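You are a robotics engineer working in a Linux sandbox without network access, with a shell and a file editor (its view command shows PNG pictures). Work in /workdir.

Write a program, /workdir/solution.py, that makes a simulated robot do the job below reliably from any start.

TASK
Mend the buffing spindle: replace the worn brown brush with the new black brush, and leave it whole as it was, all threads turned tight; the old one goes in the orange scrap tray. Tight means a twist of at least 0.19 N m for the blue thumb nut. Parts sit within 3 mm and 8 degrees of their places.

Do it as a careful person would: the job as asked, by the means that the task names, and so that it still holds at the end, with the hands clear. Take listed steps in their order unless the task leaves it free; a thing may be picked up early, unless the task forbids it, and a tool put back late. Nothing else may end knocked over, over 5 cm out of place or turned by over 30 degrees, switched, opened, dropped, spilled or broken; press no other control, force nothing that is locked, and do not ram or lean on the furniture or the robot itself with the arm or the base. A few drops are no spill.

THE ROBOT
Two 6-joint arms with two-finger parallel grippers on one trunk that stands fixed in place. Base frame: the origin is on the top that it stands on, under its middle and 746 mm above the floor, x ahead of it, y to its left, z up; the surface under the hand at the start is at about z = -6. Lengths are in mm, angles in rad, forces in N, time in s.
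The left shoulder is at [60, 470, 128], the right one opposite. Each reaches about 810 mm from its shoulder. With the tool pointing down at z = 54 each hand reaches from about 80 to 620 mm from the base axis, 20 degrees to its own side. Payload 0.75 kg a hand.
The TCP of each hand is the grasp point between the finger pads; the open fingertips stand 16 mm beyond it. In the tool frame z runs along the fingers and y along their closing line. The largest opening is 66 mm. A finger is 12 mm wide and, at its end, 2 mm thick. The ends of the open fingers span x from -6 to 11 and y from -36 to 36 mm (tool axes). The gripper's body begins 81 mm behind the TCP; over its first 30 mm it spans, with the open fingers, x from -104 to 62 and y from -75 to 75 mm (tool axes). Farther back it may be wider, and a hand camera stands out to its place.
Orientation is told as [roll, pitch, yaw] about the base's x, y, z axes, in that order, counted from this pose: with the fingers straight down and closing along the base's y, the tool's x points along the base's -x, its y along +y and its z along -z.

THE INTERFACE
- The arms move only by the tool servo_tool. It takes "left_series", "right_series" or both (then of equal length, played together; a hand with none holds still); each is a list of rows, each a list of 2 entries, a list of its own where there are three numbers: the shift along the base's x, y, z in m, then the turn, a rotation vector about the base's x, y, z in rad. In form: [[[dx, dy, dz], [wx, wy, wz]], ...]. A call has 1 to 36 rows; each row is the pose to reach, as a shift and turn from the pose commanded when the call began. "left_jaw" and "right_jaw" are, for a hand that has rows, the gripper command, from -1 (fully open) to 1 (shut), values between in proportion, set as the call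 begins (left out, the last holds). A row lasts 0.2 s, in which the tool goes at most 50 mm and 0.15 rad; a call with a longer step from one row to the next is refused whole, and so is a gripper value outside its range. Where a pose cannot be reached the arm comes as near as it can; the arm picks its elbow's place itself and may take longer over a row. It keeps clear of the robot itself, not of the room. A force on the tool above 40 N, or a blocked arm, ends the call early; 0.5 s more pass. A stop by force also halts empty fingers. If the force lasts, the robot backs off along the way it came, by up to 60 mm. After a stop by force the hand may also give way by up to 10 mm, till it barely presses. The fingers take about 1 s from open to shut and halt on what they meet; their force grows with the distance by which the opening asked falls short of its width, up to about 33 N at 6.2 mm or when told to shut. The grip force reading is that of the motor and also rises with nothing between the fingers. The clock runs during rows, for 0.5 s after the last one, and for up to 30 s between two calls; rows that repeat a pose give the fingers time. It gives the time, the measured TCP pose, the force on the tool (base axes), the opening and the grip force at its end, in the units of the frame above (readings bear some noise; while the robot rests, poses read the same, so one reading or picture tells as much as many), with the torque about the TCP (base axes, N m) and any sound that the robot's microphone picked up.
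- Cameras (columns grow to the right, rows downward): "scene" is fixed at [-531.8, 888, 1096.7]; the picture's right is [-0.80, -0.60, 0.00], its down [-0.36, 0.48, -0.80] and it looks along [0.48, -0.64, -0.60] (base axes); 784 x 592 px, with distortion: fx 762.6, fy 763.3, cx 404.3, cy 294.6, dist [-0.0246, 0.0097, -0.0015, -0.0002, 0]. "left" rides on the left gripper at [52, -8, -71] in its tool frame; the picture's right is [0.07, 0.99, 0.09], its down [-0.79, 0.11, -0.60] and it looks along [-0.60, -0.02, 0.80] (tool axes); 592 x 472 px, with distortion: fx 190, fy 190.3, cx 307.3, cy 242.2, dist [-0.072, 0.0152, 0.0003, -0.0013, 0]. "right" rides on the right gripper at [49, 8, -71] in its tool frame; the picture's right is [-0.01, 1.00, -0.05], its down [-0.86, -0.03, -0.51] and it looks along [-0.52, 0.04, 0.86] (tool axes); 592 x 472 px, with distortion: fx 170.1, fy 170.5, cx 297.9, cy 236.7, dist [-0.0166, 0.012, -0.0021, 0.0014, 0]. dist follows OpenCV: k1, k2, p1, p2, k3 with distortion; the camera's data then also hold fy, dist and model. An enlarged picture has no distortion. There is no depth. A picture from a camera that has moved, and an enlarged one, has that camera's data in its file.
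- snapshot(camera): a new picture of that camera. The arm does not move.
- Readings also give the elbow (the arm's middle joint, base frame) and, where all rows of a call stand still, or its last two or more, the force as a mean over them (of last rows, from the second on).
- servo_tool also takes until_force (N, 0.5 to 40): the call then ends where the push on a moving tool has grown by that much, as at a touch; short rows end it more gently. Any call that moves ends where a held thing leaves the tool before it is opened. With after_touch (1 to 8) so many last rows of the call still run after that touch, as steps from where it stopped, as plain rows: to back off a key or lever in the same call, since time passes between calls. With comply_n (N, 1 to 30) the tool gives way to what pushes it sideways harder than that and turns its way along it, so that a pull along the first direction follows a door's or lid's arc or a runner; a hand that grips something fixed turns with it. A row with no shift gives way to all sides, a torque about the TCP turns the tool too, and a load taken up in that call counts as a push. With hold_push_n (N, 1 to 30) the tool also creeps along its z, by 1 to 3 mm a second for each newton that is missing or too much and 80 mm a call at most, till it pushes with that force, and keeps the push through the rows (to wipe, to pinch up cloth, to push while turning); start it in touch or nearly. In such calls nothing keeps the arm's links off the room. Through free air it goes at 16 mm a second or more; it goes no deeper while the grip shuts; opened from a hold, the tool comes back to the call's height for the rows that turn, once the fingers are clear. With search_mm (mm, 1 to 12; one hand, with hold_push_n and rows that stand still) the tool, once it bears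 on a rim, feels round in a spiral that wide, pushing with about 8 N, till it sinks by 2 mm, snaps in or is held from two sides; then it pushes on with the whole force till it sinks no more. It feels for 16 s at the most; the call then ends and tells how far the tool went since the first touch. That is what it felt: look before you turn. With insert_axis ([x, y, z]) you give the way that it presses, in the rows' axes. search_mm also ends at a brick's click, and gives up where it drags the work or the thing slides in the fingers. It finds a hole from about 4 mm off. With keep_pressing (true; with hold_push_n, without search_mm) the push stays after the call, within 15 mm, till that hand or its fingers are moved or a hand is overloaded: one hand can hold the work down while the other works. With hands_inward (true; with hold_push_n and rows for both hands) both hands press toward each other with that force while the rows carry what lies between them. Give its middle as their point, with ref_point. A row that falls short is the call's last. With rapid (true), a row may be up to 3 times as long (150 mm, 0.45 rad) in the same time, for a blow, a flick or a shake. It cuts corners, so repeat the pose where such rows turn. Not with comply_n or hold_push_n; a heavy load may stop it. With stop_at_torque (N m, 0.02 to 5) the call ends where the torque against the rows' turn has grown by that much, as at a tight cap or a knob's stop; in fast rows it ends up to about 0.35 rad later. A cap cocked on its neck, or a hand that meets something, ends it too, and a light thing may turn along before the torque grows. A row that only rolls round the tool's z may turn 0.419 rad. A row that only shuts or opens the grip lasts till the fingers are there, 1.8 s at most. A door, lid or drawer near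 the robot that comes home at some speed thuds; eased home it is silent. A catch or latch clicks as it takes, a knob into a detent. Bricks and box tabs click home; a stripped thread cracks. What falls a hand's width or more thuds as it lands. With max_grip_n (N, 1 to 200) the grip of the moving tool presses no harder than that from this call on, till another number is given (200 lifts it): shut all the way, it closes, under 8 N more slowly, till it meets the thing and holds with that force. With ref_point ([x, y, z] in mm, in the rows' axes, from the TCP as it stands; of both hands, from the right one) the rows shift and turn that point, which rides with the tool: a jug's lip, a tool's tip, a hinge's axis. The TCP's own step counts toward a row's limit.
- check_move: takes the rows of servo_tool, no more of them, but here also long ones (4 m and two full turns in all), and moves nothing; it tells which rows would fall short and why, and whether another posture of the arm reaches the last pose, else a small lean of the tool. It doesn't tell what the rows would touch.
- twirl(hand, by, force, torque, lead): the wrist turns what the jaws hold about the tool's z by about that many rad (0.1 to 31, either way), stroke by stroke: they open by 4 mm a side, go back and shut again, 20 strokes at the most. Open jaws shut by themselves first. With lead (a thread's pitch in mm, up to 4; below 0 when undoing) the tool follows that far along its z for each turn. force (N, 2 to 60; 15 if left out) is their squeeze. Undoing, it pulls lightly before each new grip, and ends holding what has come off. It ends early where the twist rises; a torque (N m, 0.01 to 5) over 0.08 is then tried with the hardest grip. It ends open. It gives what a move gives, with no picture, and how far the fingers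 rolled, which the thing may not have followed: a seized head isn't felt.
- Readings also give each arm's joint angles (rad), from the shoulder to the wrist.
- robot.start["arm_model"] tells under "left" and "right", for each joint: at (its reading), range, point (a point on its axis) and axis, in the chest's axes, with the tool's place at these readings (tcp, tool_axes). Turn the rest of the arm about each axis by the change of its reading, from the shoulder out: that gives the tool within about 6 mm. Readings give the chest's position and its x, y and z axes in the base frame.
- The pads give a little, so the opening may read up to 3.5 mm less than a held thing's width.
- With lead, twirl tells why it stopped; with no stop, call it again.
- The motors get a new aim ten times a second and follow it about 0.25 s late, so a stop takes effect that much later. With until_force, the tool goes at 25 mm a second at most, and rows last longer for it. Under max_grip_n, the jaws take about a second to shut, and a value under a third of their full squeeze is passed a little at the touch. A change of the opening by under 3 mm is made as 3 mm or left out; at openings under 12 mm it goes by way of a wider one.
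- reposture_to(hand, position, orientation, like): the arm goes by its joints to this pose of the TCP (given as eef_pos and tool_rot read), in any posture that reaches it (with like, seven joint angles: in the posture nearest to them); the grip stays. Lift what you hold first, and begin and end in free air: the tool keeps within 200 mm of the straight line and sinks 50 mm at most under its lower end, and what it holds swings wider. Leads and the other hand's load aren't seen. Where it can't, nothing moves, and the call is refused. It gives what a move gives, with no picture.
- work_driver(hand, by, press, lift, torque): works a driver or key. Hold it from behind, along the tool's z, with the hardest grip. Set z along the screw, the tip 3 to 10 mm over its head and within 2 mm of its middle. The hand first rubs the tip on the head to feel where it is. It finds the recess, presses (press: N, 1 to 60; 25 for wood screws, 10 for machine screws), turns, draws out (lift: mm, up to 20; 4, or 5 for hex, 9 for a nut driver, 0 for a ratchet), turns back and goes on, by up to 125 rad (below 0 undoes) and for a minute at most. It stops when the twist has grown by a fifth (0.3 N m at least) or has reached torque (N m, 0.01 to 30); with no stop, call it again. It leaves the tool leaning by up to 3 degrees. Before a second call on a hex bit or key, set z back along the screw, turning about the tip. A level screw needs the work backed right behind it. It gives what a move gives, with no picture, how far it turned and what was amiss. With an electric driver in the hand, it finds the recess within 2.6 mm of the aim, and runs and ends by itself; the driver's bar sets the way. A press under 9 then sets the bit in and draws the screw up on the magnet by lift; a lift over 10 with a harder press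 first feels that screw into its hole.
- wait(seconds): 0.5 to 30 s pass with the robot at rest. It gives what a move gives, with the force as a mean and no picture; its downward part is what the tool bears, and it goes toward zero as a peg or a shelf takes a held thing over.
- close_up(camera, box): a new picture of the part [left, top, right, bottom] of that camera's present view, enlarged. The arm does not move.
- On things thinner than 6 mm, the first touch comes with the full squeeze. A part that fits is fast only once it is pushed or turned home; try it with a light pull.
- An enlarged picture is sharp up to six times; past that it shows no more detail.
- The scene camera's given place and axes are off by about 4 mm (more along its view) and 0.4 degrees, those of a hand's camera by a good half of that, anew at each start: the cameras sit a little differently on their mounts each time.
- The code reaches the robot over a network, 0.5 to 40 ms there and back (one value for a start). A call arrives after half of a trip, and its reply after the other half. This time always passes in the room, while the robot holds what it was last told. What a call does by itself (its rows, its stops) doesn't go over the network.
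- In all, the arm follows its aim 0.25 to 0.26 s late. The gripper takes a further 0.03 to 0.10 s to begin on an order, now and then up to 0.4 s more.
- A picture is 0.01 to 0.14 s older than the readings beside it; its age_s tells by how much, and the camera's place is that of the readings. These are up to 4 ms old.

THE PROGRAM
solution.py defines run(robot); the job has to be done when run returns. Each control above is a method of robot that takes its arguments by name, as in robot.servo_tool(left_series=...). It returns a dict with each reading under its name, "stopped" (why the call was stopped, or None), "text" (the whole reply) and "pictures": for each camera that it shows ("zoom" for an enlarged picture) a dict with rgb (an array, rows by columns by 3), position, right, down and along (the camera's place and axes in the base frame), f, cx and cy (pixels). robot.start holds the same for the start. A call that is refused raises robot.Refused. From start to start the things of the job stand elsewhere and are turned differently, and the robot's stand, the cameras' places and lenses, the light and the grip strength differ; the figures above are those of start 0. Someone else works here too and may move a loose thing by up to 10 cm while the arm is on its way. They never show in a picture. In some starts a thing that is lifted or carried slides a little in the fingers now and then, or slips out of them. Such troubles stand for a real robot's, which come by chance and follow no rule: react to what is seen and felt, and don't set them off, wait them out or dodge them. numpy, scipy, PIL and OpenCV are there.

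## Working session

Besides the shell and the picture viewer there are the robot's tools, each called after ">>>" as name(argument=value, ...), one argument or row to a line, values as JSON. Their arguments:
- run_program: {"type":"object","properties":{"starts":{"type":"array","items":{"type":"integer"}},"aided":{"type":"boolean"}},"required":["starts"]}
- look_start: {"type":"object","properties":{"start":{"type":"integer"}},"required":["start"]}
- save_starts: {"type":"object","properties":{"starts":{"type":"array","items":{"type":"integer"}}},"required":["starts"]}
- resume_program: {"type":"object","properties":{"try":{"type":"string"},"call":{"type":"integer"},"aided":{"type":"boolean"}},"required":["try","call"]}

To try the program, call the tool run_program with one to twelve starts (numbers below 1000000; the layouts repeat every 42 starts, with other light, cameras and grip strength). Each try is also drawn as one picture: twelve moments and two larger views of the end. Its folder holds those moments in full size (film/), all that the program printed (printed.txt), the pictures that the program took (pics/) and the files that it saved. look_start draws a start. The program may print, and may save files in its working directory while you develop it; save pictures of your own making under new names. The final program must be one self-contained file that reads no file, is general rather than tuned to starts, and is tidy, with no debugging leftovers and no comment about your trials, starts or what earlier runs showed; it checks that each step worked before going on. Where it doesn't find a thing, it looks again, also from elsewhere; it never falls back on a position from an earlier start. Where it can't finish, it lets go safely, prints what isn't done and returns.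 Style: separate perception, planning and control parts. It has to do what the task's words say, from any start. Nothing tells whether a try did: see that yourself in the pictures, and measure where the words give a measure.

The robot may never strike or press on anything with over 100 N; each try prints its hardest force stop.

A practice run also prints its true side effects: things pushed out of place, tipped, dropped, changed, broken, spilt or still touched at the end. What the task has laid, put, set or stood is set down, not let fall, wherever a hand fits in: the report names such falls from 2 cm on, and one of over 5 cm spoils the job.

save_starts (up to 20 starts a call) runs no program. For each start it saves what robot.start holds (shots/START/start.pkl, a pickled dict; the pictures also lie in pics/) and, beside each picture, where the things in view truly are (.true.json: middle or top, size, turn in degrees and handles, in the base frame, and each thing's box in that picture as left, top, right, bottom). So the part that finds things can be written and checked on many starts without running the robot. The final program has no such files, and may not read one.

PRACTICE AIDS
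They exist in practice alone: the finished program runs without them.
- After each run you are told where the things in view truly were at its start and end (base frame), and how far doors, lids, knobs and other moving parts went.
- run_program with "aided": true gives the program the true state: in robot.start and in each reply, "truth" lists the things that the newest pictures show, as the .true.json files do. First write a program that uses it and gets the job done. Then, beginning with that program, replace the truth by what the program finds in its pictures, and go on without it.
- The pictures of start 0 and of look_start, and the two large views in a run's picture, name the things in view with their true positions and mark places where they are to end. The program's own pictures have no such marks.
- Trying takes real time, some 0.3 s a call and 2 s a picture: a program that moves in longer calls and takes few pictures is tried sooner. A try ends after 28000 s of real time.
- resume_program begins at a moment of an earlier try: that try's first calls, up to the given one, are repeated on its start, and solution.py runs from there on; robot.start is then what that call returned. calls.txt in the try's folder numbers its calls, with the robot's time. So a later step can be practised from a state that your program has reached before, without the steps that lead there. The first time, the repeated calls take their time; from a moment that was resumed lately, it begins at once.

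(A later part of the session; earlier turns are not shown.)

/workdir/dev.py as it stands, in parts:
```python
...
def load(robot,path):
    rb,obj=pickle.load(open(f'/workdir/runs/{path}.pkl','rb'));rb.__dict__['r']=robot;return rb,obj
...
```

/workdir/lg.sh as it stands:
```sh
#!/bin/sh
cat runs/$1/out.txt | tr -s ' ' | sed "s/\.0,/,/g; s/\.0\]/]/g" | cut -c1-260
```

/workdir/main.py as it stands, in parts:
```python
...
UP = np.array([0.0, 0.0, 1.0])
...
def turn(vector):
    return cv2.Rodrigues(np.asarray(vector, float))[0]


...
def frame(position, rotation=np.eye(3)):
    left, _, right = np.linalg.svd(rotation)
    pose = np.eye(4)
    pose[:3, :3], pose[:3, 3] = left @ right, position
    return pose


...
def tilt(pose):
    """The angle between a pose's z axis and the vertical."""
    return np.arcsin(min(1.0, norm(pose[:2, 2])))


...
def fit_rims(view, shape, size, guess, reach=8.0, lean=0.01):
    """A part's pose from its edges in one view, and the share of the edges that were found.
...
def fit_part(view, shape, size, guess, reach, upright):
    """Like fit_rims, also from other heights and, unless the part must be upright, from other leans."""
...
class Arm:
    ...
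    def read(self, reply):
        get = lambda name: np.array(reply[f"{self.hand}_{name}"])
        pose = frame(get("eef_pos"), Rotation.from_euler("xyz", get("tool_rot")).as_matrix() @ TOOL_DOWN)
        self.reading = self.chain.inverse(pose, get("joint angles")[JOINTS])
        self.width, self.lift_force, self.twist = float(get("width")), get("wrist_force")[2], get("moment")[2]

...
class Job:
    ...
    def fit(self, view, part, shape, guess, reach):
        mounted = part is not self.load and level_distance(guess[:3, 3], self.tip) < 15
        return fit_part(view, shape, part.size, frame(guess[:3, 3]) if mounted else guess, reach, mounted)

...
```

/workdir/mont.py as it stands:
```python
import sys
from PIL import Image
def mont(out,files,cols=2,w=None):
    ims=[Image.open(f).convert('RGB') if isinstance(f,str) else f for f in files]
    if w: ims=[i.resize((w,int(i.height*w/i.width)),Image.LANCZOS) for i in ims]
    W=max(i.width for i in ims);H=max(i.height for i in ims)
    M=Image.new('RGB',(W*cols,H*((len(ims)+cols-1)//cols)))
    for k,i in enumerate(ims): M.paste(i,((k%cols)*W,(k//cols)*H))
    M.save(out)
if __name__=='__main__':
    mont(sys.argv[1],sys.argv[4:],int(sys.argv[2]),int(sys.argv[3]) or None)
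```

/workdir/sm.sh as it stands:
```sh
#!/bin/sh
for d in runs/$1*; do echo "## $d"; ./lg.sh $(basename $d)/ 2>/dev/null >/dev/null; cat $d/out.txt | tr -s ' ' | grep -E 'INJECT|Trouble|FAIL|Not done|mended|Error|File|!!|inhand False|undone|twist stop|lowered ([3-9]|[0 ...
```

>>> run_program(
  starts=[63,65,66,68,70,71,73,76,79,82],
  aided=true,
)

```text
start 63: the program ran to its end; ended at 1044 s after 744 calls; force stops 0; side effects: none; picture: runs/049_start63/film.png
truly, at the start (base frame, mm): buffing spindle middle [256.0, -16.0, 63.0], turned -128.0 degrees; cotton buffing wheel middle [256.0, -16.0, 35.0], turned -128.0 degrees; new black brush middle [301.0, 215.0, 23.0], turned -112.0 degrees; clamp flange middle [256.0, -16.0, 109.0], turned -128.0 degrees; blue thumb nut middle [256.0, -16.0, 124.0], turned 0.0 degrees; worn brown brush middle [256.0, -16.0, 81.0], turned -128.0 degrees; scrap top [361.0, -247.0, -2.0], turned -92.0 degrees; orange scrap tray middle [361.0, -247.0, 9.0], turned -92.0 degrees; brush board middle [353.0, 239.0, 4.0], turned -70.0 degrees; leaflet middle [605.0, -47.0, 126.0], turned -89.0 degrees; red lead middle [352.0, -454.0, -4.0]; red plug middle [245.0, -516.0, 0.0], turned 131.0 degrees; red plug middle [363.0, -543.0, 0.0], turned 174.0 degrees
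truly, at the end (base frame, mm): buffing spindle middle [257.0, -18.0, 63.0], turned -131.0 degrees; cotton buffing wheel middle [257.0, -18.0, 35.0], turned -131.0 degrees; steel spacer middle [257.0, -18.0, 55.0], turned -131.0 degrees; new black brush middle [257.0, -18.0, 81.0], turned -27.0 degrees; clamp flange middle [257.0, -18.0, 109.0], turned -137.0 degrees; blue thumb nut middle [257.0, -18.0, 124.0], turned -23.0 degrees; worn brown brush middle [362.0, -241.0, 19.0], turned -145.0 degrees; scrap top [361.0, -247.0, -2.0], turned -92.0 degrees; red lead middle [352.0, -454.0, -4.0]; red plug middle [245.0, -516.0, 0.0], turned 131.0 degrees; white plug middle [191.0, 524.0, 0.0], turned -61.0 degrees; brush board middle [363.0, 248.0, 4.0], turned -69.0 degrees; orange scrap tray middle [361.0, -247.0, 9.0], turned -92.0 degrees; white plug middle [176.0, 552.0, 0.0], turned -171.0 degrees; red plug middle [363.0, -543.0, 0.0], turned 174.0 degrees; white lead middle [266.0, 583.0, -4.0]

start 65: the program ran to its end; ended at 973 s after 685 calls; force stops 0; side effects: none; picture: runs/049_start65/film.png
truly, at the start (base frame, mm): buffing spindle middle [391.0, 98.0, 61.0], turned -131.0 degrees; cotton buffing wheel middle [391.0, 98.0, 33.0], turned -131.0 degrees; new black brush middle [285.0, 265.0, 21.0], turned 15.0 degrees; clamp flange middle [391.0, 98.0, 108.0], turned -131.0 degrees; blue thumb nut middle [391.0, 98.0, 123.0], turned -131.0 degrees; worn brown brush middle [391.0, 98.0, 80.0], turned -131.0 degrees; scrap top [354.0, -147.0, -6.0], turned -91.0 degrees; orange scrap tray middle [354.0, -147.0, 5.0], turned -91.0 degrees; brush board middle [335.0, 321.0, 1.0], turned -91.0 degrees; leaflet middle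 [614.0, 70.0, 123.0], turned -90.0 degrees; red plug middle [291.0, -450.0, -4.0], turned 77.0 degrees
truly, at the end (base frame, mm):

start 66: the program ran to its end; ended at 1043 s after 723 calls; force stops 0; side effects: none; picture: runs/049_start66/film.png
truly, at the start (base frame, mm): buffing spindle middle [353.0, -23.0, 69.0], turned -64.0 degrees; cotton buffing wheel middle [353.0, -23.0, 41.0], turned -64.0 degrees; new black brush middle [415.0, 161.0, 29.0], turned -39.0 degrees; clamp flange middle [353.0, -23.0, 115.0], turned -64.0 degrees; blue thumb nut middle [353.0, -23.0, 132.0], turned 52.0 degrees; worn brown brush middle [353.0, -23.0, 87.0], turned -64.0 degrees; scrap top [343.0, -322.0, 3.0], turned -54.0 degrees; orange scrap tray middle [343.0, -322.0, 13.0], turned -54.0 degrees; brush board middle [359.0, 176.0, 10.0], turned -82.0 degrees; leaflet middle [593.0, 0.0, 132.0], turned -92.0 degrees; red lead middle [271.0, -589.0, 2.0]
truly, at the end (base frame, mm): buffing spindle middle [353.0, -33.0, 69.0], turned -70.0 degrees; cotton buffing wheel middle [353.0, -33.0, 41.0], turned -70.0 degrees; steel spacer middle [353.0, -34.0, 61.0], turned -70.0 degrees; new black brush middle [354.0, -33.0, 87.0], turned -177.0 degrees; clamp flange middle [353.0, -33.0, 115.0], turned -64.0 degrees; blue thumb nut middle [353.0, -33.0, 130.0], turned -168.0 degrees; worn brown brush middle [344.0, -318.0, 25.0], turned -84.0 degrees; scrap top [343.0, -322.0, 3.0], turned -54.0 degrees; white plug middle [227.0, 442.0, 5.0], turned -90.0 degrees; orange scrap tray middle [343.0, -322.0, 13.0], turned -54.0 degrees; white lead middle [333.0, 470.0, 2.0]; white plug middle [260.0, 526.0, 5.0], turned -90.0 degrees;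 brush board middle [359.0, 176.0, 10.0], turned -82.0 degrees; red plug middle [169.0, -582.0, 5.0], turned 105.0 degrees; red lead middle [271.0, -589.0, 2.0]; red plug middle [198.0, -652.0, 5.0], turned -95.0 degrees

start 68: the program ran to its end; ended at 1132 s after 786 calls; force stops 0; side effects: none; picture: runs/049_start68/film.png
truly, at the start (base frame, mm): buffing spindle middle [396.0, 124.0, 67.0], turned -62.0 degrees; cotton buffing wheel middle [396.0, 124.0, 40.0], turned -62.0 degrees; new black brush middle [365.0, 380.0, 19.0], turned -63.0 degrees; clamp flange middle [396.0, 124.0, 114.0], turned -62.0 degrees; blue thumb nut middle [396.0, 124.0, 129.0], turned -62.0 degrees; worn brown brush middle [396.0, 124.0, 86.0], turned -62.0 degrees; scrap top [322.0, -131.0, 2.0], turned -49.0 degrees; brush board middle [308.0, 255.0, 8.0], turned -72.0 degrees; orange scrap tray middle [322.0, -131.0, 14.0], turned -49.0 degrees; leaflet middle [603.0, 135.0, 130.0], turned -86.0 degrees; red lead middle [311.0, -408.0, 0.0]; white plug middle [256.0, 587.0, 3.0], turned -68.0 degrees
truly, at the end (base frame, mm): buffing spindle middle [393.0, 131.0, 67.0], turned -56.0 degrees; cotton buffing wheel middle [393.0, 131.0, 40.0], turned -56.0 degrees; new black brush middle [393.0, 131.0, 86.0], turned -50.0 degrees; clamp flange middle [393.0, 131.0, 114.0], turned -62.0 degrees; blue thumb nut middle [393.0, 131.0, 129.0], turned -31.0 degrees; worn brown brush middle [323.0, -124.0, 23.0], turned 34.0 degrees; scrap top [322.0, -131.0, 2.0], turned -49.0 degrees; red plug middle [226.0, -455.0, 3.0], turned -48.0 degrees; red lead middle [311.0, -408.0, 0.0]; red plug middle [264.0, -492.0, 3.0], turned -135.0 degrees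; brush board middle [308.0, 255.0, 8.0], turned -72.0 degrees; white plug middle [256.0, 587.0, 3.0], turned -68.0 degrees; orange scrap tray middle [322.0, -131.0, 14.0], turned -49.0 degrees; white plug middle [230.0, 684.0, 3.0], turned -91.0 degrees; white lead middle [327.0, 669.0, 0.0]

start 70: the program ran to its end; ended at 1124 s after 754 calls; force stops 0; side effects: none; picture: runs/049_start70/film.png
truly, at the start (base frame, mm): buffing spindle middle [361.0, 68.0, 66.0], turned -59.0 degrees; cotton buffing wheel middle [361.0, 68.0, 37.0], turned -59.0 degrees; new black brush middle [229.0, 247.0, 24.0], turned -99.0 degrees; clamp flange middle [361.0, 68.0, 115.0], turned -59.0 degrees; blue thumb nut middle [361.0, 68.0, 132.0], turned -128.0 degrees; worn brown brush middle [361.0, 68.0, 86.0], turned -59.0 degrees; scrap top [314.0, -146.0, -4.0], turned -80.0 degrees; orange scrap tray middle [314.0, -146.0, 8.0], turned -80.0 degrees; brush board middle [287.0, 238.0, 4.0], turned -85.0 degrees; leaflet middle [578.0, 41.0, 125.0], turned -84.0 degrees; red plug middle [210.0, -466.0, -2.0], turned -91.0 degrees
truly, at the end (base frame, mm):

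start 71: the program ran to its end; ended at 1327 s after 903 calls; force stops 0; side effects: none; picture: runs/049_start71/film.png
truly, at the start (base frame, mm): buffing spindle middle [346.0, 81.0, 71.0], turned -62.0 degrees; cotton buffing wheel middle [346.0, 81.0, 42.0], turned -62.0 degrees; new black brush middle [405.0, 289.0, 29.0], turned -92.0 degrees; clamp flange middle [346.0, 81.0, 120.0], turned -62.0 degrees; blue thumb nut middle [346.0, 81.0, 137.0], turned -177.0 degrees; worn brown brush middle [346.0, 81.0, 91.0], turned -62.0 degrees; scrap top [367.0, -145.0, 2.0], turned -56.0 degrees; orange scrap tray middle [367.0, -145.0, 14.0], turned -56.0 degrees; brush board middle [353.0, 275.0, 9.0], turned -81.0 degrees; leaflet middle [606.0, -12.0, 130.0], turned -93.0 degrees; red lead middle [355.0, -445.0, 0.0]
truly, at the end (base frame, mm): buffing spindle middle [349.0, 81.0, 71.0], turned -64.0 degrees; cotton buffing wheel middle [349.0, 80.0, 42.0], turned -65.0 degrees; steel spacer middle [349.0, 81.0, 62.0], turned -64.0 degrees; new black brush middle [349.0, 81.0, 91.0], turned -140.0 degrees; clamp flange middle [349.0, 81.0, 120.0], turned -78.0 degrees; blue thumb nut middle [349.0, 81.0, 136.0], turned 94.0 degrees; worn brown brush middle [369.0, -143.0, 24.0], turned -106.0 degrees; scrap top [367.0, -145.0, 2.0], turned -56.0 degrees; red plug middle [267.0, -474.0, 3.0], turned -71.0 degrees; red lead middle [355.0, -445.0, 0.0]; red plug middle [287.0, -517.0, 3.0], turned -70.0 degrees; brush board middle [353.0, 275.0, 9.0], turned -81.0 degrees; white plug middle [276.0, 583.0, 3.0], turned -41.0 degrees; orange scrap tray middle [367.0, -145.0, 14.0], turned -56.0 degrees; white plug middle [145.0, 628.0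, 3.0], turned -82.0 degrees; white lead middle [266.0, 671.0, 0.0]

start 73: the program ran to its end; ended at 1035 s after 716 calls; force stops 0; side effects: none; picture: runs/049_start73/film.png
truly, at the start (base frame, mm): buffing spindle middle [219.0, -79.0, 64.0], turned -89.0 degrees; cotton buffing wheel middle [219.0, -79.0, 34.0], turned -89.0 degrees; new black brush middle [325.0, 150.0, 22.0], turned -121.0 degrees; clamp flange middle [219.0, -79.0, 113.0], turned -89.0 degrees; blue thumb nut middle [219.0, -79.0, 128.0], turned -89.0 degrees; worn brown brush middle [219.0, -79.0, 83.0], turned -89.0 degrees; scrap top [298.0, -290.0, -5.0], turned -93.0 degrees; white lead middle [387.0, 454.0, -7.0]; white plug middle [312.0, 497.0, -4.0], turned -103.0 degrees; white plug middle [282.0, 454.0, -4.0], turned -108.0 degrees; orange scrap tray middle [298.0, -290.0, 6.0], turned -93.0 degrees; brush board middle [373.0, 141.0, 2.0], turned -92.0 degrees; red plug middle [187.0, -593.0, -4.0], turned -92.0 degrees
truly, at the end (base frame, mm): buffing spindle middle [219.0, -78.0, 64.0], turned -90.0 degrees; cotton buffing wheel middle [219.0, -79.0, 34.0], turned -90.0 degrees; steel spacer middle [219.0, -79.0, 55.0], turned -90.0 degrees; new black brush middle [219.0, -78.0, 83.0], turned -143.0 degrees; clamp flange middle [219.0, -79.0, 113.0], turned 47.0 degrees; blue thumb nut middle [219.0, -78.0, 128.0], turned -139.0 degrees; worn brown brush middle [300.0, -288.0, 17.0], turned -119.0 degrees; scrap top [298.0, -290.0, -5.0], turned -93.0 degrees; orange scrap tray middle [298.0, -290.0, 6.0], turned -93.0 degrees; white plug middle [282.0, 454.0, -4.0], turned -108.0 degrees; white plug middle [312.0, 497.0, -4.0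], turned -103.0 degrees; white lead middle [387.0, 454.0, -7.0]; red plug middle [187.0, -593.0, -4.0], turned -92.0 degrees; red plug middle [130.0, -619.0, -4.0], turned 61.0 degrees; red lead middle [239.0, -642.0, -7.0]; brush board middle [373.0, 141.0, 2.0], turned -93.0 degrees

start 76: the program ran to its end; ended at 1081 s after 729 calls; force stops 0; side effects: none; picture: runs/049_start76/film.png
truly, at the start (base frame, mm): buffing spindle middle [404.0, 52.0, 70.0], turned -119.0 degrees; cotton buffing wheel middle [404.0, 52.0, 40.0], turned -119.0 degrees; new black brush middle [306.0, 190.0, 27.0], turned -107.0 degrees; clamp flange middle [404.0, 52.0, 119.0], turned -119.0 degrees; blue thumb nut middle [404.0, 52.0, 135.0], turned -119.0 degrees; worn brown brush middle [404.0, 52.0, 89.0], turned -119.0 degrees; scrap top [357.0, -216.0, 0.0], turned -79.0 degrees; orange scrap tray middle [357.0, -216.0, 11.0], turned -79.0 degrees; brush board middle [357.0, 232.0, 7.0], turned -87.0 degrees; leaflet middle [615.0, 99.0, 128.0], turned -92.0 degrees; red lead middle [325.0, -437.0, -2.0]; red plug middle [223.0, -438.0, 1.0], turned -67.0 degrees
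truly, at the end (base frame, mm): buffing spindle middle [403.0, 52.0, 70.0], turned -119.0 degrees; cotton buffing wheel middle [403.0, 52.0, 40.0], turned -119.0 degrees; steel spacer middle [403.0, 52.0, 61.0], turned -119.0 degrees; new black brush middle [403.0, 53.0, 89.0], turned -52.0 degrees; clamp flange middle [403.0, 53.0, 119.0], turned -100.0 degrees; blue thumb nut middle [403.0, 52.0, 135.0], turned 68.0 degrees; worn brown brush middle [360.0, -214.0, 23.0], turned -166.0 degrees; scrap top [357.0, -216.0, 0.0], turned -79.0 degrees; red plug middle [223.0, -438.0, 1.0], turned -67.0 degrees; red lead middle [325.0, -437.0, -2.0]; red plug middle [263.0, -520.0, 1.0], turned -60.0 degrees; brush board middle [358.0, 233.0, 7.0], turned -87.0 degrees; orange scrap tray middle [357.0, -216.0, 11.0], turned -79.0 degrees; white plug middle [305.0, 563.0, 1.0], turned -110.0 degrees; white plug middle [296.0, 602.0, 1.0], turned -59.0 degrees; white lead middle [389.0, 610.0, -2.0]

start 79: the program ran to its end; ended at 1768 s after 1128 calls; force stops 0; side effects: none; picture: runs/049_start79/film.png
truly, at the start (base frame, mm): buffing spindle middle [363.0, 73.0, 71.0], turned -123.0 degrees; cotton buffing wheel middle [363.0, 73.0, 41.0], turned -123.0 degrees; steel spacer middle [363.0, 73.0, 62.0], turned -123.0 degrees; new black brush middle [368.0, 230.0, 28.0], turned 57.0 degrees; clamp flange middle [363.0, 73.0, 121.0], turned -123.0 degrees; blue thumb nut middle [363.0, 73.0, 137.0], turned -123.0 degrees; worn brown brush middle [363.0, 73.0, 91.0], turned -123.0 degrees; scrap top [366.0, -176.0, 0.0], turned -88.0 degrees; orange scrap tray middle [366.0, -176.0, 10.0], turned -88.0 degrees; brush board middle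 [373.0, 276.0, 8.0], turned -89.0 degrees; leaflet middle [628.0, -41.0, 129.0], turned -89.0 degrees; red lead middle [305.0, -451.0, -2.0]
truly, at the end (base frame, mm): buffing spindle middle [363.0, 73.0, 71.0], turned -123.0 degrees; cotton buffing wheel middle [363.0, 73.0, 41.0], turned -123.0 degrees; steel spacer middle [363.0, 73.0, 62.0], turned -123.0 degrees; new black brush middle [363.0, 73.0, 91.0], turned -91.0 degrees; clamp flange middle [363.0, 73.0, 121.0], turned 15.0 degrees; blue thumb nut middle [363.0, 73.0, 137.0], turned -73.0 degrees; worn brown brush middle [368.0, -172.0, 23.0], turned -175.0 degrees; red plug middle [208.0, -450.0, 2.0], turned -58.0 degrees; red lead middle [305.0, -451.0, -2.0]; red plug middle [237.0, -531.0, 2.0], turned -70.0 degrees; brush board middle [373.0, 276.0, 8.0], turned -89.0 degrees; orange scrap tray middle [366.0, -176.0, 10.0], turned -88.0 degrees

start 82: the program ran to its end; ended at 1224 s after 825 calls; force stops 0; side effects: none; picture: runs/049_start82/film.png
truly, at the start (base frame, mm): buffing spindle middle [233.0, -52.0, 69.0], turned -52.0 degrees; cotton buffing wheel middle [233.0, -52.0, 40.0], turned -52.0 degrees; new black brush middle [358.0, 139.0, 28.0], turned 40.0 degrees; clamp flange middle [233.0, -52.0, 116.0], turned -52.0 degrees; blue thumb nut middle [233.0, -52.0, 133.0], turned -90.0 degrees; worn brown brush middle [233.0, -52.0, 88.0], turned -52.0 degrees; scrap top [269.0, -286.0, 1.0], turned -81.0 degrees; white lead middle [330.0, 513.0, -1.0]; orange scrap tray middle [269.0, -286.0, 12.0], turned -81.0 degrees; white plug middle [272.0, 438.0, 3.0], turned 152.0 degrees; leaflet middle [558.0, -164.0, 129.0], turned -92.0 degrees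; white plug middle [225.0, 493.0, 3.0], turned 127.0 degrees; red lead middle [264.0, -583.0, -1.0]; brush board middle [320.0, 140.0, 8.0], turned -93.0 degrees; red plug middle [160.0, -565.0, 3.0], turned 102.0 degrees
truly, at the end (base frame, mm): buffing spindle middle [234.0, -51.0, 69.0], turned -53.0 degrees; cotton buffing wheel middle [234.0, -51.0, 40.0], turned -53.0 degrees; steel spacer middle [234.0, -51.0, 60.0], turned -53.0 degrees; new black brush middle [234.0, -51.0, 88.0], turned 14.0 degrees; clamp flange middle [234.0, -51.0, 116.0], turned -135.0 degrees; blue thumb nut middle [234.0, -51.0, 132.0], turned 148.0 degrees; worn brown brush middle [269.0, -278.0, 23.0], turned -76.0 degrees; scrap top [269.0, -286.0, 1.0], turned -81.0 degrees; white plug middle [272.0, 438.0, 3.0], turned 152.0 degrees; orange scrap tray middle [269.0, -286.0, 12.0], turned -81.0 degrees; white plug middle [225.0, 493.0, 3.0], turned 127.0 degrees; white lead middle [330.0, 513.0, -1.0]; red plug middle [160.0, -565.0, 3.0], turned 102.0 degrees; red lead middle [264.0, -583.0, -1.0]; brush board middle [320.0, 140.0, 8.0], turned -93.0 degrees; red plug middle [185.0, -634.0, 3.0], turned 121.0 degrees
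```

```bash
cd /workdir; cp final_v1.py solution.py; ./sm.sh 049 120 40 | grep -v 'injected drop' | grep -v undone | uniq
```

```text
## runs/049_start63
429 INJECT worn brush [275.4 -76.5 204.6] w 0.0 worn(257,-16,81 t0)
443 measure r worn brush FAIL [275.4 -76.5 37.6] k0.993 miss0.0 
571 !! left [221.1 148.1 202.6] heard: thud new(309,188,21 t160) BOARD(363,248,4 t0)
572 INJECT new brush [221.2 148. 202.7] w 0.0 
592 measure l new brush FAIL [221.2 148. 37.3] k1.003 miss0.2 
Trouble in mounting the new brush: the new brush isn't down on its seat
1006 twist stop [9, 30, 35] nut(257,-17,124 t0)
The spindle is mended, with the nut tightened to 0.34 N m.
## runs/049_start65
414 !! left [235.3 26.4 197.8] heard: thud worn(106,68,15 t175)
415 INJECT worn brush [235.3 26.4 197.8] w 0.0 
433 measure r worn brush FAIL [235.3 26.4 31.1] k1.002 miss-0.1 
551 INJECT new brush [360.6 106. 193.9] w 0.0 
565 measure l new brush FAIL [360.6 106. 30.4] k0.999 miss-0.1 
570 measure l new brush FAIL [382.1 97.9 99.7] k0.999 miss-0.1 
739 measure l thumb nut FAIL [230.1 161.6 4.2] k1.016 miss0.0 
931 twist stop [3, 38, 40] 
The spindle is mended, with the nut tightened to 0.34 N m.
## runs/049_start66
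1 !! right [ 320.8 -268. 302.1] head pan, tilt: [-0.122, 1.018] 
3 !! right [ 240. -371.5 290.8] head pan, tilt: [-0.122, 1.018] 
4 !! left [279.5 72.4 278.7] head pan, tilt: [-0.122, 1.018] 
5 !! left [308.9 130.1 267.3] head pan, tilt: [-0.122, 1.018] 
8 !! left [199.8 42.9 255.5] head pan, tilt: [-0.122, 1.018] 
10 !! left [289.4 55.3 232.7] head pan, tilt: [-0.122, 1.018] 
15 !! left [292.7 41.2 266.9] head pan, tilt: [-0.122, 1.018] 
23 !! left [298.6 102.3 285. ] head pan, tilt: [-0.122, 1.018] 
24 !! left [299.5 108.1 285.1] head pan, tilt: [-0.122, 1.018] 
28 !! left [188.9 150. 222.1] head pan, tilt: [-0.122, 1.018] 
31 !! left [192. 210.7 307. ] head pan, tilt: [-0.122, 1.018] 
34 !! left [199.6 320.7 227.8] head pan, tilt: [-0.122, 1.018] 
39 !! left [300.6 252.1 291.8] head pan, tilt: [-0.122, 1.018] 
46 !! left [310.3 277.3 234.8] head pan, tilt: [-0.122, 1.018] 
51 !! left [320.1 309.1 276.6] head pan, tilt: [-0.122, 1.018] 
53 !! left [240.7 370.4 294.1] head pan, tilt: [-0.122, 1.018] 
56 !! right [ 310.7 -128.5 258.8] head pan, tilt: [-0.122, 1.018] 
58 !! right [198.5 -39. 253.9] head pan, tilt: [-0.122, 1.018] 
61 !! right [288.6 -56.5 231.2] head pan, tilt: [-0.122, 1.018] 
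66 !! right [290.1 -40.4 266.6] head pan, tilt: [-0.122, 1.018] 
73 !! right [ 299.4 -101.9 284.2] head pan, tilt: [-0.122, 1.018] 
75 !! right [ 300.3 -108.7 286.5] head pan, tilt: [-0.122, 1.018] 
78 !! right [ 190.9 -150.1 223.1] head pan, tilt: [-0.122, 1.018] 
82 !! right [ 189. -212.3 305.4] head pan, tilt: [-0.122, 1.018] 
84 !! right [ 199.9 -319.4 227.9] head pan, tilt: [-0.122, 1.018] 
89 !! right [ 297.6 -251.5 293.3] head pan, tilt: [-0.122, 1.018] 
97 !! right [ 312.6 -279.4 235.6] head pan, tilt: [-0.122, 1.018] 
102 !! right [ 320.1 -309.5 276.4] head pan, tilt: [-0.122, 1.018] 
112 !! right [350.7 -23.2 180.9] head pan, tilt: [-0.122, 1.018] 
114 !! right [350.7 -21.7 180. ] head pan, tilt: [-0.122, 1.018] 
116 !! right [352. -22.2 180.6] head pan, tilt: [-0.122, 1.018] 
117 !! right [352.5 -21.6 178.7] head pan, tilt: [-0.122, 1.018] 
118 !! right [352.5 -21.6 178.7] head pan, tilt: [-0.122, 1.018] 
120 !! right [351.8 -20.7 164.7] head pan, tilt: [-0.122, 1.018] 
123 !! right [351.7 -20.7 140. ] head pan, tilt: [-0.122, 1.018] 
125 !! right [350.7 -21.3 140.3] head pan, tilt: [-0.122, 1.018] 
127 !! right [351.1 -20.2 143.9] head pan, tilt: [-0.122, 1.018] 
129 !! right [351.7 -20.4 143.7] head pan, tilt: [-0.122, 1.018] 
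130 !! right [351.6 -20.4 143.7] head pan, tilt: [-0.122, 1.018] 
130 !! right [351.5 -20.3 143.8] head pan, tilt: [-0.122, 1.018] 
## runs/049_start68
345 lowered 3.2 [217.4 152.1 16.2] F [3, 1, 0, 9, 5] nut(214,155,6 t1)
474 !! left [251.1 43.1 207.8] heard: thud nut(213,157,6 t0) worn(104,107,34 t154)
475 INJECT worn brush [251.2 42.9 207.4] w 0.0 worn(87,102,19 t180)
493 measure r worn brush FAIL [251.2 42.9 36.8] k1.001 miss0.1 
559 lowered 3.8 [ 326.5 -130.1 48.7] F [1, 5, 10, 10, 9] worn(324,-124,23 t180)
609 !! left [369.7 376.7 200.9] heard: thud | stopped in row 6 (left hand): the held thing left the tool; the commanded 
Trouble in mounting the new brush: stopped in row 6 (left hand): the held thing left the tool; the commanded pose is now
630 measure l new brush FAIL [369.7 376.7 37.5] k1.015 miss-0.1 
821 !! left [321.9 145.3 178.8] heard: thud nut(301,155,6 t0)
822 INJECT thumb nut [322. 145.2 178.8] w 0.0 
1090 twist stop [15, 35, 37] nut(394,131,129 t0) SP(394,131,67 t0 y-55)
The spindle is mended, with the nut tightened to 0.39 N m.
## runs/049_start70
282 INJECT thumb nut [145. 165.9 51.5] w 0.0 nut(152,163,67 t1)
296 measure l thumb nut FAIL [145. 165.9 6.1] k1.046 miss0.2 
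410 measure l thumb nut FAIL [189.9 63.7 5.2] k1.013 miss-0.0 
497 !! left [390. 352.6 120.8] heard: thud fl(401,354,-1 t0)
498 INJECT flange [390.4 352.3 120.2] w 0.0 
612 INJECT worn brush [238.7 47.4 207.2] w 0.0 worn(230,35,15 t180)
1082 twist stop [8, 19, 18] 
The spindle is mended, with the nut tightened to 0.36 N m.
## runs/049_start71
311 !! left [232.1 -49.7 63.9] heard: thud fl(233,-45,5 t0)
312 INJECT flange [233.2 -48.4 61.8] w 0.0 
574 !! left [279.5 184.5 216. ] heard: thud new(372,158,36 t142)
575 INJECT new brush [279.4 183.6 215.7] w 0.0 
594 measure l new brush FAIL [279.4 183.6 39.8] k1.008 miss0.0 
608 measure l new brush FAIL [365.5 169.5 57. ] k1.008 miss0.0 
629 measure l new brush FAIL [365.1 169.4 56.9] k1.008 miss0.0 
654 measure l new brush FAIL [365.1 170. 57.3] k1.008 miss0.0 
Trouble in mounting the new brush: the new brush isn't to be seen
681 measure l new brush FAIL [279.4 183.6 39.8] k1.002 miss-0.0 
694 measure l new brush FAIL [365.3 169.9 56.7] k1.002 miss-0.0 
716 measure l new brush FAIL [365.3 169.7 56.9] k1.002 miss-0.0 
740 measure l new brush FAIL [364.9 169.7 57.1] k1.002 miss-0.0 
Trouble in mounting the new brush: the new brush isn't to be seen
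767 measure l new brush FAIL [279.4 183.6 39.8] k1.004 miss0.2 
780 measure l new brush FAIL [365.4 169.6 56.7] k1.004 miss0.2 
802 measure l new brush FAIL [365.3 170. 57.2] k1.004 miss0.2 
826 measure l new brush FAIL [365.4 169.7 57.4] k1.004 miss0.2 
Trouble in mounting the new brush: the new brush isn't to be seen
853 measure l new brush FAIL [279.4 183.6 39.8] k1.002 miss-0.1 
866 measure l new brush FAIL [365.4 169.9 57. ] k1.002 miss-0.1 
1289 twist stop [8, 35, 36] nut(349,81,136 t0) SP(349,81,71 t0 y-64)
The spindle is mended, with the nut tightened to 0.34 N m.
## runs/049_start73
534 lowered 3.5 [214.9 -77. 121.7] F [2, 2, 4, 9, 7] new(219,-80,83 t0)
590 !! right [361.4 -14.7 179.7] heard: thud fl(366,-14,123 t3)
592 INJECT flange [361.5 -14.9 184.2] w 0.0 
612 measure r flange FAIL [361.5 -14.9 4.9] k1.000 miss0.1 
1000 twist stop [-1, 15, 16] nut(219,-79,129 t0) new(219,-78,83 t0)
The spindle is mended, with the nut tightened to 0.35 N m.
## runs/049_start76
594 !! left [309.2 96.6 211.5] heard: thud nut(228,84,4 t0) new(177,181,26 t155)
596 INJECT new brush [309.9 94.8 212.7] w 0.0 
615 measure l new brush FAIL [309.9 94.8 39.3] k0.997 miss0.2 
739 !! left [179.8 50.1 191. ] heard: thud | stopped in row 7 (left hand): the held thing left the tool; the commanded p
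Trouble in mounting the flange: stopped in row 7 (left hand): the held thing left the tool; the commanded pose is now th
1040 twist stop [4, 21, 24] nut(403,52,135 t0) fl(403,53,119 t0) new(403,53,89 t180)
The spindle is mended, with the nut tightened to 0.35 N m.
## runs/049_start79
379 !! left [243. 224.3 196.7] heard: thud fl(261,205,183 t0)
380 INJECT flange [242.6 224.4 197.3] w 0.0 
391 measure l flange FAIL [242.6 224.4 5. ] k0.999 miss-0.1 
Trouble in taking off the flange: the fingers didn't get round the flange
581 lowered 4.5 [195.2 66. 16.8] F [0, 5, 8, 13, 12] fl(200,67,3 t0)
639 lowered 3.1 [242.8 222.5 16.6] F [2, 1, 3, 13, 7] fl(244,226,3 t1)
724 lowered 3.0 [205.6 14.3 45.1] F [1, 3, 9, 10, 8] worn(210,15,19 t0)
779 lowered 4.7 [ 363. -173.7 49.4] F [0, 6, 9, 12, 9] worn(368,-170,23 t1)
830 !! left [348.1 212.8 213.9] heard: thud nut(197,96,5 t0) new(135,330,38 t24)
832 INJECT new brush [347.7 212.3 214. ] w 0.0 new(127,309,19 t0)
852 measure l new brush FAIL [347.7 212.3 35.1] k0.996 miss0.3 
925 lowered 3.6 [185.7 35.6 46.2] F [1, 3, 7, 13, 10] nut(198,95,5 t3) new(189,37,20 t3)
1038 !! left [243.9 214. 188.5] heard: thud fl(246,235,174 t1)
1040 INJECT flange [244. 213.9 188.5] w 0.0 
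1062 measure l flange FAIL [244. 213.9 5.4] k1.008 miss0.2 
Trouble in mounting the flange: the fingers didn't get round the flange
1366 lowered 3.7 [198.9 33.7 16.8] F [0, 5, 7, 10, 7] fl(204,37,3 t0)
1470 measure l thumb nut FAIL [211.9 145.1 11.6] k0.998 miss-0.0 
1733 twist stop [6, 22, 21] nut(364,73,137 t0)
The spindle is mended, with the nut tightened to 0.33 N m.
## runs/049_start82
272 INJECT thumb nut [343.9 -87. 187.2] w 0.0 nut(372,-64,5 t180)
282 measure r thumb nut FAIL [343.9 -87. 10.8] k1.028 miss-0.5 
488 !! right [ 172.9 -117.1 193.8] heard: thud fl(124,-150,3 t0)
489 INJECT flange [ 172.6 -117.6 192.8] w 0.0 
498 measure r flange FAIL [ 172.6 -117.6 7.6] k0.989 miss-0.0 
638 lowered 3.5 [ 272.2 -277.6 50. ] F [1, 1, 6, 14, 9] worn(272,-282,23 t0)
690 !! left [351.7 147.6 209.3] heard: thud new(355,145,28 t1)
692 INJECT new brush [351.7 147.7 209.7] w 0.0 
818 measure r flange FAIL [ 123.3 -171. 9.8] k1.007 miss0.1 
898 lowered 3.3 [230.9 -50.8 130.6] F [2, 6, 11, 16, 11] fl(234,-52,117 t2)
936 !! right [ 243.2 -175.2 193.6] heard: thud nut(273,-166,5 t0)
938 INJECT thumb nut [ 243.1 -175.2 193.6] w 0.0 
959 measure r thumb nut FAIL [ 243.1 -175.2 10.7] k1.015 miss0.1 
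1188 twist stop [6, 24, 24] nut(234,-51,132 t0) new(234,-51,88 t0)
The spindle is mended, with the nut tightened to 0.37 N m.
```

```bash
cd /workdir; cmp solution.py final_v1.py && echo "solution = v1"; ./lg.sh 049_start82 | awk '$1>=272 && $1<=440' | cut -c1-130; echo; ./lg.sh 049_start71 | awk '($1>=594 && $1<=632) || ($1>=866 && $1<=960)' | cut -c1-130; echo; ./sm.sh 049_start66 120 4000 | grep -v 'head pan' | grep -v 'injected drop'| grep -v undone | head -8
```

```text
solution = v1
272 INJECT thumb nut [343.9 -87. 187.2] w 0.0 nut(372,-64,5 t180)
278 lowfit #11 0.00 [0. 0. 0.] 
278 lowfit #12 0.10 [8.1 6.8 3.5] 
282 measure r thumb nut FAIL [343.9 -87. 10.8] k1.028 miss-0.5 
296 measure r thumb nut [371. -61.5 12.8] d [-0. -0.2 1.3] t0.3 k1.011 miss-0.1 
312 grasp [-1.7 -0.2 2. ] lean 0.01 w31.3 
327 inhand True [-2.9 -0. 1.5] [-1.8 0.5] 0.85 nut(275,-4,315 t90)
369 inhand True [0.1 0.4 3. ] [-0.9 0.4] 0.97 nut(160,87,50 t1)
384 lowered -1.2 [157.1 97.5 13. ] F [1, 6, 11, 15, 12] nut(159,95,5 t1)
386 released 
404 measure r thumb nut [156.9 97.6 10.9] d [-0.5 -0.1 0.9] t0.2 k0.991 miss0.1 
421 grasp [-1. -0.9 3.7] lean 0.01 w32.9 nut(157,95,5 t0)
424 taken [156.4 96.5 35.9] F -2.2 nut(158,95,26 t0)
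432 inhand True [-1.5 0.1 3.8] [-1.4 0.2] 0.97 nut(390,-103,50 t0)

594 measure l new brush FAIL [279.4 183.6 39.8] k1.008 miss0.0 
600 lowfit #36 0.73 [-7. 9.5 18. ] 
605 lowfit #37 0.61 [ 2.5 -3.3 -1.9] 
608 measure l new brush FAIL [365.5 169.5 57. ] k1.008 miss0.0 
611 lowfit #38 0.00 [0. 0. 0.] 
613 lowfit #39 0.16 [-8. 19. 12.5] 
621 lowfit #40 0.71 [-7.4 6.9 18. ] 
627 lowfit #41 0.62 [ 2.4 -3.1 -1.5] 
629 measure l new brush FAIL [365.1 169.4 56.9] k1.008 miss0.0 
632 lowfit #42 0.39 [ 15.3 -17.9 -3.9] 
866 measure l new brush FAIL [365.4 169.9 57. ] k1.002 miss-0.1 
869 lowfit #83 0.00 [0. 0. 0.] 
871 lowfit #84 0.41 [ 13.1 -12.1 21.3] 
879 lowfit #85 0.74 [-4.4 7.1 15.5] 
890 measure l new brush [370.7 170.8 50.9] d [ 2.6 1.3 -1.9] t38.1 k1.015 miss0.1 
904 grasp [0.7 0.2 4. ] lean 0.67 w43.9 
914 inhand True [ 0.1 -0. 6. ] [-1.3 -0.5] 0.89 new(181,63,63 t179)
929 lowered 1.5 [175.7 65.9 45.9] F [1, 8, 6, 13, 11] new(182,66,20 t180)
932 released 
938 measure l new brush [174.4 67.3 42.8] d [-1.2 1.4 2.9] t0.5 k0.975 miss0.0 
948 grasp [-0.4 -0.3 3.8] lean 0.00 w44.1 
952 taken [173.6 71.2 66.6] F -5.7 new(180,70,40 t179)

## runs/049_start66
460 INJECT new brush [336.7 114.7 210.7] w 0.0 
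480 measure l new brush FAIL [336.7 114.7 42.6] k0.998 miss0.0 
722 measure r thumb nut FAIL [ 209.9 -112.4 15.7] k1.001 miss-0.1 
752 INJECT thumb nut [ 211.4 -178. 185.8] w 0.0 
1006 twist stop [3, 24, 22] 
The spindle is mended, with the nut tightened to 0.33 N m.
```

```bash
cd /workdir; cat src/c_rims.py
```

```text
@dataclass(frozen=True)
class Shape:
    """A turned part at nominal size. Its pose is that of the middle of its top face, with z up."""

    steps: tuple  # radius, and depths of top and bottom, of each cylinder
    rims: tuple  # radius, depth and half the bevel of each circular edge to look for
    width: float = 0.0  # where it is gripped
    bite: float = 0.0  # how far the fingertips go under its top


NUT = Shape(((16.6, 0, 11), (10, 11, 16)), ((16.55, 0, 0), (4.0, 0, 0), (16.55, 11, 0)), 33, 12.5)
NUT_BACK = Shape(((10, 0, 5), (16.6, 5, 16)), ((10, 0.3, 0.3), (4.0, 0, 0), (16.55, 5, 0), (16.55, 16, 0)), 33, 12.5)
HUB = Shape(((21.45, 0, 43),), ((21.45, 0.35, 0.35), (7.22, 0, 0), (21.8, 13, 0)), 43, 11.5)
FLANGE = Shape(((13.9, 0, 9.5), (20.6, 9.5, 13)), ((13.9, 0.35, 0.35), (6.08, 0, 0), (20.6, 9.85, 0.35)), 28, 9)
FLANGE_BACK = Shape(((20.6, 0, 3.5), (13.9, 3.5, 13)), ((20.6, 0.35, 0.35), (7.15, 0, 0), (20.6, 3.5, 0)), 41, 9)
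SPACER = Shape(((14.7, 0, 13.5), (22, 13.5, 18), (5, -73, 0)), ((14.7, 0.3, 0.3), (22.05, 13.7, 0.25)))


def sample(image, pixels):
    pixels = pixels.astype(np.float32)
    return cv2.remap(image, pixels[..., 0], pixels[..., 1], cv2.INTER_LINEAR)


def visible_rims(view, shape, size, pose):
    """Points on a part's edges that it doesn't hide itself, their outward directions and their bevels."""
    table = size * np.array([(radius * np.cos(angle), radius * np.sin(angle), -depth, bevel)
                             for radius, depth, bevel in shape.rims
                             for angle in np.linspace(0, 2 * np.pi, int(24 + 3 * radius), endpoint=False)])
    points, bevels = table[:, :3], table[:, 3]
    sight = relative(pose, view.camera)[:3, 3] - points
    slope, seen = sight[:, :2] / np.maximum(sight[:, 2:], 1e-3), np.ones(len(points), bool)
    nearest = -np.sum(points[:, :2] * slope, 1) / (np.sum(slope ** 2, 1) + 1e-9)
    for radius, top, bottom in np.array(shape.steps) * size:
        rise = np.clip(nearest, np.maximum(-bottom - points[:, 2], 1.0), -top - points[:, 2])
        seen &= (rise < 0.9) | (norm(points[:, :2] + slope * rise[:, None], axis=1) > radius + 0.1)
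    outward = points[seen] * [1, 1, 0]
    return points[seen], outward / norm(outward, axis=1, keepdims=True), bevels[seen]


def gradients(view, blur):
    smooth = cv2.GaussianBlur(np.sqrt(view.rgb.astype(np.float32) + 10), (0, 0), blur)
    return [cv2.Sobel(smooth, cv2.CV_32F, *order) * (blur / 8) for order in ((1, 0), (0, 1))]


def search_rims(view, shape, size, guess, reach):
    """Slide a part sideways from a guess to where its edges best run along those in the picture."""
    pixels_per_mm = view.matrix[0, 0] / relative(view.camera, guess)[2, 3]
    step = max(0.7, reach / 40)
    gx, gy = gradients(view, max(1.0, 0.3 * pixels_per_mm))
    xx, yy, xy = (gx * gx).sum(2), (gy * gy).sum(2), (gx * gy).sum(2)
    field = np.dstack([xx - yy, 2 * xy]) / (xx + yy + 0.1)[..., None]
    field = cv2.GaussianBlur(field, (0, 0), max(0.5, 0.5 * step * pixels_per_mm))
    points, outward, _ = visible_rims(view, shape, size, guess)
    along = view.project(apply(guess, points + 0.1 * np.cross(UP, outward))) - view.project(apply(guess, points))
    doubled = 2 * np.arctan2(along[:, 0], -along[:, 1])
    shifts = np.mgrid[-reach:reach + step:step, -reach:reach + step:step, :1].reshape(3, -1).T
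    found = sample(field, view.project(apply(guess, points + shifts[:, None])))
    scores = np.mean(found[..., 0] * np.cos(doubled) + found[..., 1] * np.sin(doubled), 1)
    return guess @ frame(shifts[scores.argmax()]), scores.max()


def fit_rims(view, shape, size, guess, reach=8.0, lean=0.01):
    """A part's pose from its edges in one view, and the share of the edges that were found.

    The part may lie within reach of the guess, and lean from it by about so many rad.
    """
    start, _ = search_rims(view, shape, size, guess, reach)
    pixels_per_mm = view.matrix[0, 0] / relative(view.camera, start)[2, 3]
    gx, gy = gradients(view, max(1.0, 0.2 * pixels_per_mm))
    posed = lambda change: start @ frame(change[:3], turn([*change[3:], 0]))
    change = np.zeros(5)
    for window in (2.5, 2.0, 1.5, 1.2, 0.9, 0.9):
        pose, steps = posed(change), np.linspace(-1, 1, 41)
        points, outward, bevels = visible_rims(view, shape, size, pose)
        pixels = view.project(apply(pose, points[:, None] + window * steps[:, None] * outward[:, None]))
        across = pixels[:, -1] - pixels[:, 0]
        nx, ny = (across / (norm(across, axis=1, keepdims=True) + 1e-9)).T[:, :, None, None]
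        ex, ey = sample(gx, pixels), sample(gy, pixels)
        strength = norm(ex * nx + ey * ny, axis=2) - 0.5 * norm(ey * nx - ex * ny, axis=2)
        strength[strength < ndimage.maximum_filter1d(strength, 3, axis=1, mode="constant", cval=np.inf)] = 0
        best = np.argmax(strength * np.exp(-steps ** 2), 1)
        edges = pixels[np.arange(len(points)), best]
        used = (strength.max(1) > 0.12) & view.inside(edges)
        if used.sum() < 20:
            return pose, 0.0
        origin, rays = view.rays(edges[used])
        sides = np.outer([-1, 1], bevels[used]) * (window < 2)  # either border of a bevel may show

        def misses(change):
            pose = posed(change)
            eye, sight = apply(np.linalg.inv(pose), origin), rays @ pose[:3, :3]
            hits = eye[:2] + sight[:, :2] * ((points[used, 2] - sides - eye[2]) / sight[:, 2])[..., None]
            inner, outer = norm(hits, axis=2) - norm(points[used, :2], axis=1) - sides
            return np.where(np.abs(inner) < np.abs(outer), inner, outer)

        def cost(change):
            miss = misses(change) / (0.3 * window)
            return np.r_[np.sign(miss) * np.sqrt(np.log1p(miss ** 2)), 3 * change[3:] / lean, change[2] / 5]

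        change = least_squares(cost, change, x_scale=[1, 1, 1, 0.05, 0.05], max_nfev=12).x
    return posed(change), np.sum(np.abs(misses(change)) < 0.5) / len(points)


def fit_part(view, shape, size, guess, reach, upright):
    """Like fit_rims, also from other heights and, unless the part must be upright, from other leans."""
    starts = [shifted(guess, UP * rise) for rise in (0, -11, 11)]
    if not upright:
        starts += [guess @ frame(0 * UP, turn(turn(UP * sixth * np.pi / 3) @ [0.26, 0, 0])) for sixth in range(6)]
    best, lean = (guess, 0.0), 0.05 if upright else 0.15
    for start in starts:
        if best[1] < 0.82:
            best = max(best, fit_rims(view, shape, size, start, reach, lean), key=lambda fit: fit[1])
    return best


def ray_miss(origin, through, point):
    """The shortest way from a line of sight to a point."""
    ray = (through - origin) / norm(through - origin)
    return point - origin - ray * (ray @ (point - origin))


def triangulate(views, poses):
    """Join a part's poses from several views.

    Gives its pose, its size against the one assumed, and the camera's shift on the tool that makes the rays meet.
    """
    origins, tops = np.array([view.camera[:3, 3] for view in views]), np.array(poses)[:, :3, 3]
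    lengths = norm(tops - origins, axis=1)
    place, axis = meeting_point(origins, (tops - origins) / lengths[:, None]), np.sum(poses, 0)[:3, 2]
    miss = np.mean([ray_miss(view.camera[:3, 3], top, place) @ view.tool[:3, :3] for view, top in zip(views, tops)], 0)
    return frame(place, swing(UP, axis / norm(axis))), np.mean(norm(place - origins, axis=1) / lengths), miss
```

```bash
cd /workdir; cat > t15.py <<'E'
from dev import *
import glob
from multiprocessing import Pool
def fit2(view, shape, size, guess, reach, upright):
    best=fit_part(view, shape, size, guess, reach, upright);b0=best
    if not upright and best[1]>0.5:
        g=best[0]
        for start in [g]+[g @ frame(0 * UP, turn(turn(UP * sixth * np.pi / 3) @ [0.26, 0, 0])) for sixth in range(6)]:
            if best[1] < 0.82:
                best = max(best, fit_rims(view, shape, size, start, 5, 0.15), key=lambda fit: fit[1])
    return b0,best
def one(f):
    cv2.setNumThreads(1)
    a=pickle.load(open(f,'rb'));b0,b=fit2(*a);return f[9:-4],b0[1],np.degrees(tilt(b0[0])),b[1],np.degrees(tilt(b[0])),b[0][:3,3]
if __name__=='__main__':
    fs=sorted(glob.glob('runs/049_*/low*.pkl'))
    R=Pool(6).map(one,fs);print(len(R))
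    for r in R:
        if r[3]>r[1]+0.005: print('%s %.2f t%.0f -> %.2f t%.0f'%r[:5],r[5])
E
OMP_NUM_THREADS=1 OPENBLAS_NUM_THREADS=1 timeout 550 python3 t15.py | head -50
```

```text
102
start65/low20 0.68 t2 -> 0.69 t3 [95.9 64.9 32.5]
start70/low41 0.78 t1 -> 0.79 t1 [222.   33.8  35.4]
start71/low37 0.61 t14 -> 0.62 t14 [368.  166.2  55.2]
start71/low40 0.71 t19 -> 0.73 t26 [365.1 169.9  56.8]
start71/low44 0.71 t20 -> 0.74 t23 [365.5 170.3  57.1]
start71/low51 0.72 t20 -> 0.75 t26 [365.3 170.3  56.8]
start71/low52 0.63 t4 -> 0.65 t5 [368.5 165.8  55.5]
start71/low55 0.71 t19 -> 0.74 t26 [365.4 170.1  56.7]
start71/low59 0.70 t20 -> 0.73 t26 [364.9 170.2  57.2]
start71/low66 0.73 t19 -> 0.74 t25 [365.4 170.   56.7]
start71/low67 0.63 t17 -> 0.64 t16 [367.3 165.7  58.2]
start71/low70 0.71 t19 -> 0.72 t29 [365.  170.4  57.2]
start71/low74 0.73 t19 -> 0.76 t19 [365.4 169.7  57. ]
start71/low81 0.73 t19 -> 0.74 t25 [365.5 170.3  56.8]
start71/low85 0.74 t24 -> 0.83 t37 [369.2 172.5  56.1]
start73/low41 0.52 t17 -> 0.63 t12 [385.6 -92.2 -38.1]
start73/low44 0.66 t15 -> 0.67 t13 [402.6 -47.   13.5]
start79/low100 0.61 t14 -> 0.62 t13 [239.  222.8  15.6]
start79/low111 0.61 t13 -> 0.62 t12 [237.8 224.4  15.8]
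start79/low20 0.51 t20 -> 0.63 t30 [216.5 140.7 -13.5]
start79/low21 0.59 t15 -> 0.62 t21 [196.9 212.2   3.7]
start79/low23 0.62 t14 -> 0.64 t14 [193.1 212.6  16.2]
start79/low87 0.63 t20 -> 0.64 t21 [214.7 221.4   4.2]
start79/low89 0.62 t14 -> 0.64 t13 [212.  220.9  16.4]
```

```bash
cd /workdir; python3 - <<'E'
s=open('t15.py').read()
s=s.replace("g=best[0]","g=frame(best[0][:3,3])").replace("[g]+[g @","[g @").replace("[0.26, 0, 0]","[0.62, 0, 0]").replace("start, 5, 0.15","start, 7, 0.15")
open('t15.py','w').write(s)
E
OMP_NUM_THREADS=1 OPENBLAS_NUM_THREADS=1 timeout 550 python3 t15.py | head -50
```

```text
102
start71/low37 0.61 t14 -> 0.79 t37 [370.1 169.8  55.3]
start71/low40 0.71 t19 -> 0.72 t29 [364.7 169.9  57.1]
start71/low41 0.62 t15 -> 0.79 t37 [369.7 170.1  54.9]
start71/low45 0.66 t16 -> 0.80 t37 [370.  170.   55.1]
start71/low52 0.63 t4 -> 0.80 t37 [370.2 169.9  55. ]
start71/low56 0.64 t14 -> 0.80 t37 [370.1 169.9  55.2]
start71/low60 0.63 t15 -> 0.80 t38 [370.2 170.7  52.8]
start71/low67 0.63 t17 -> 0.79 t37 [370.1 170.   55.2]
start71/low71 0.65 t15 -> 0.79 t37 [369.9 169.9  55.2]
start71/low75 0.64 t14 -> 0.78 t37 [370.  170.   54.8]
start71/low82 0.62 t15 -> 0.68 t36 [370.2 170.2  53.5]
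start73/low41 0.52 t17 -> 0.61 t38 [385.1 -93.2 -36.1]
start79/low20 0.51 t20 -> 0.65 t40 [214.7 139.2 -17.6]
```

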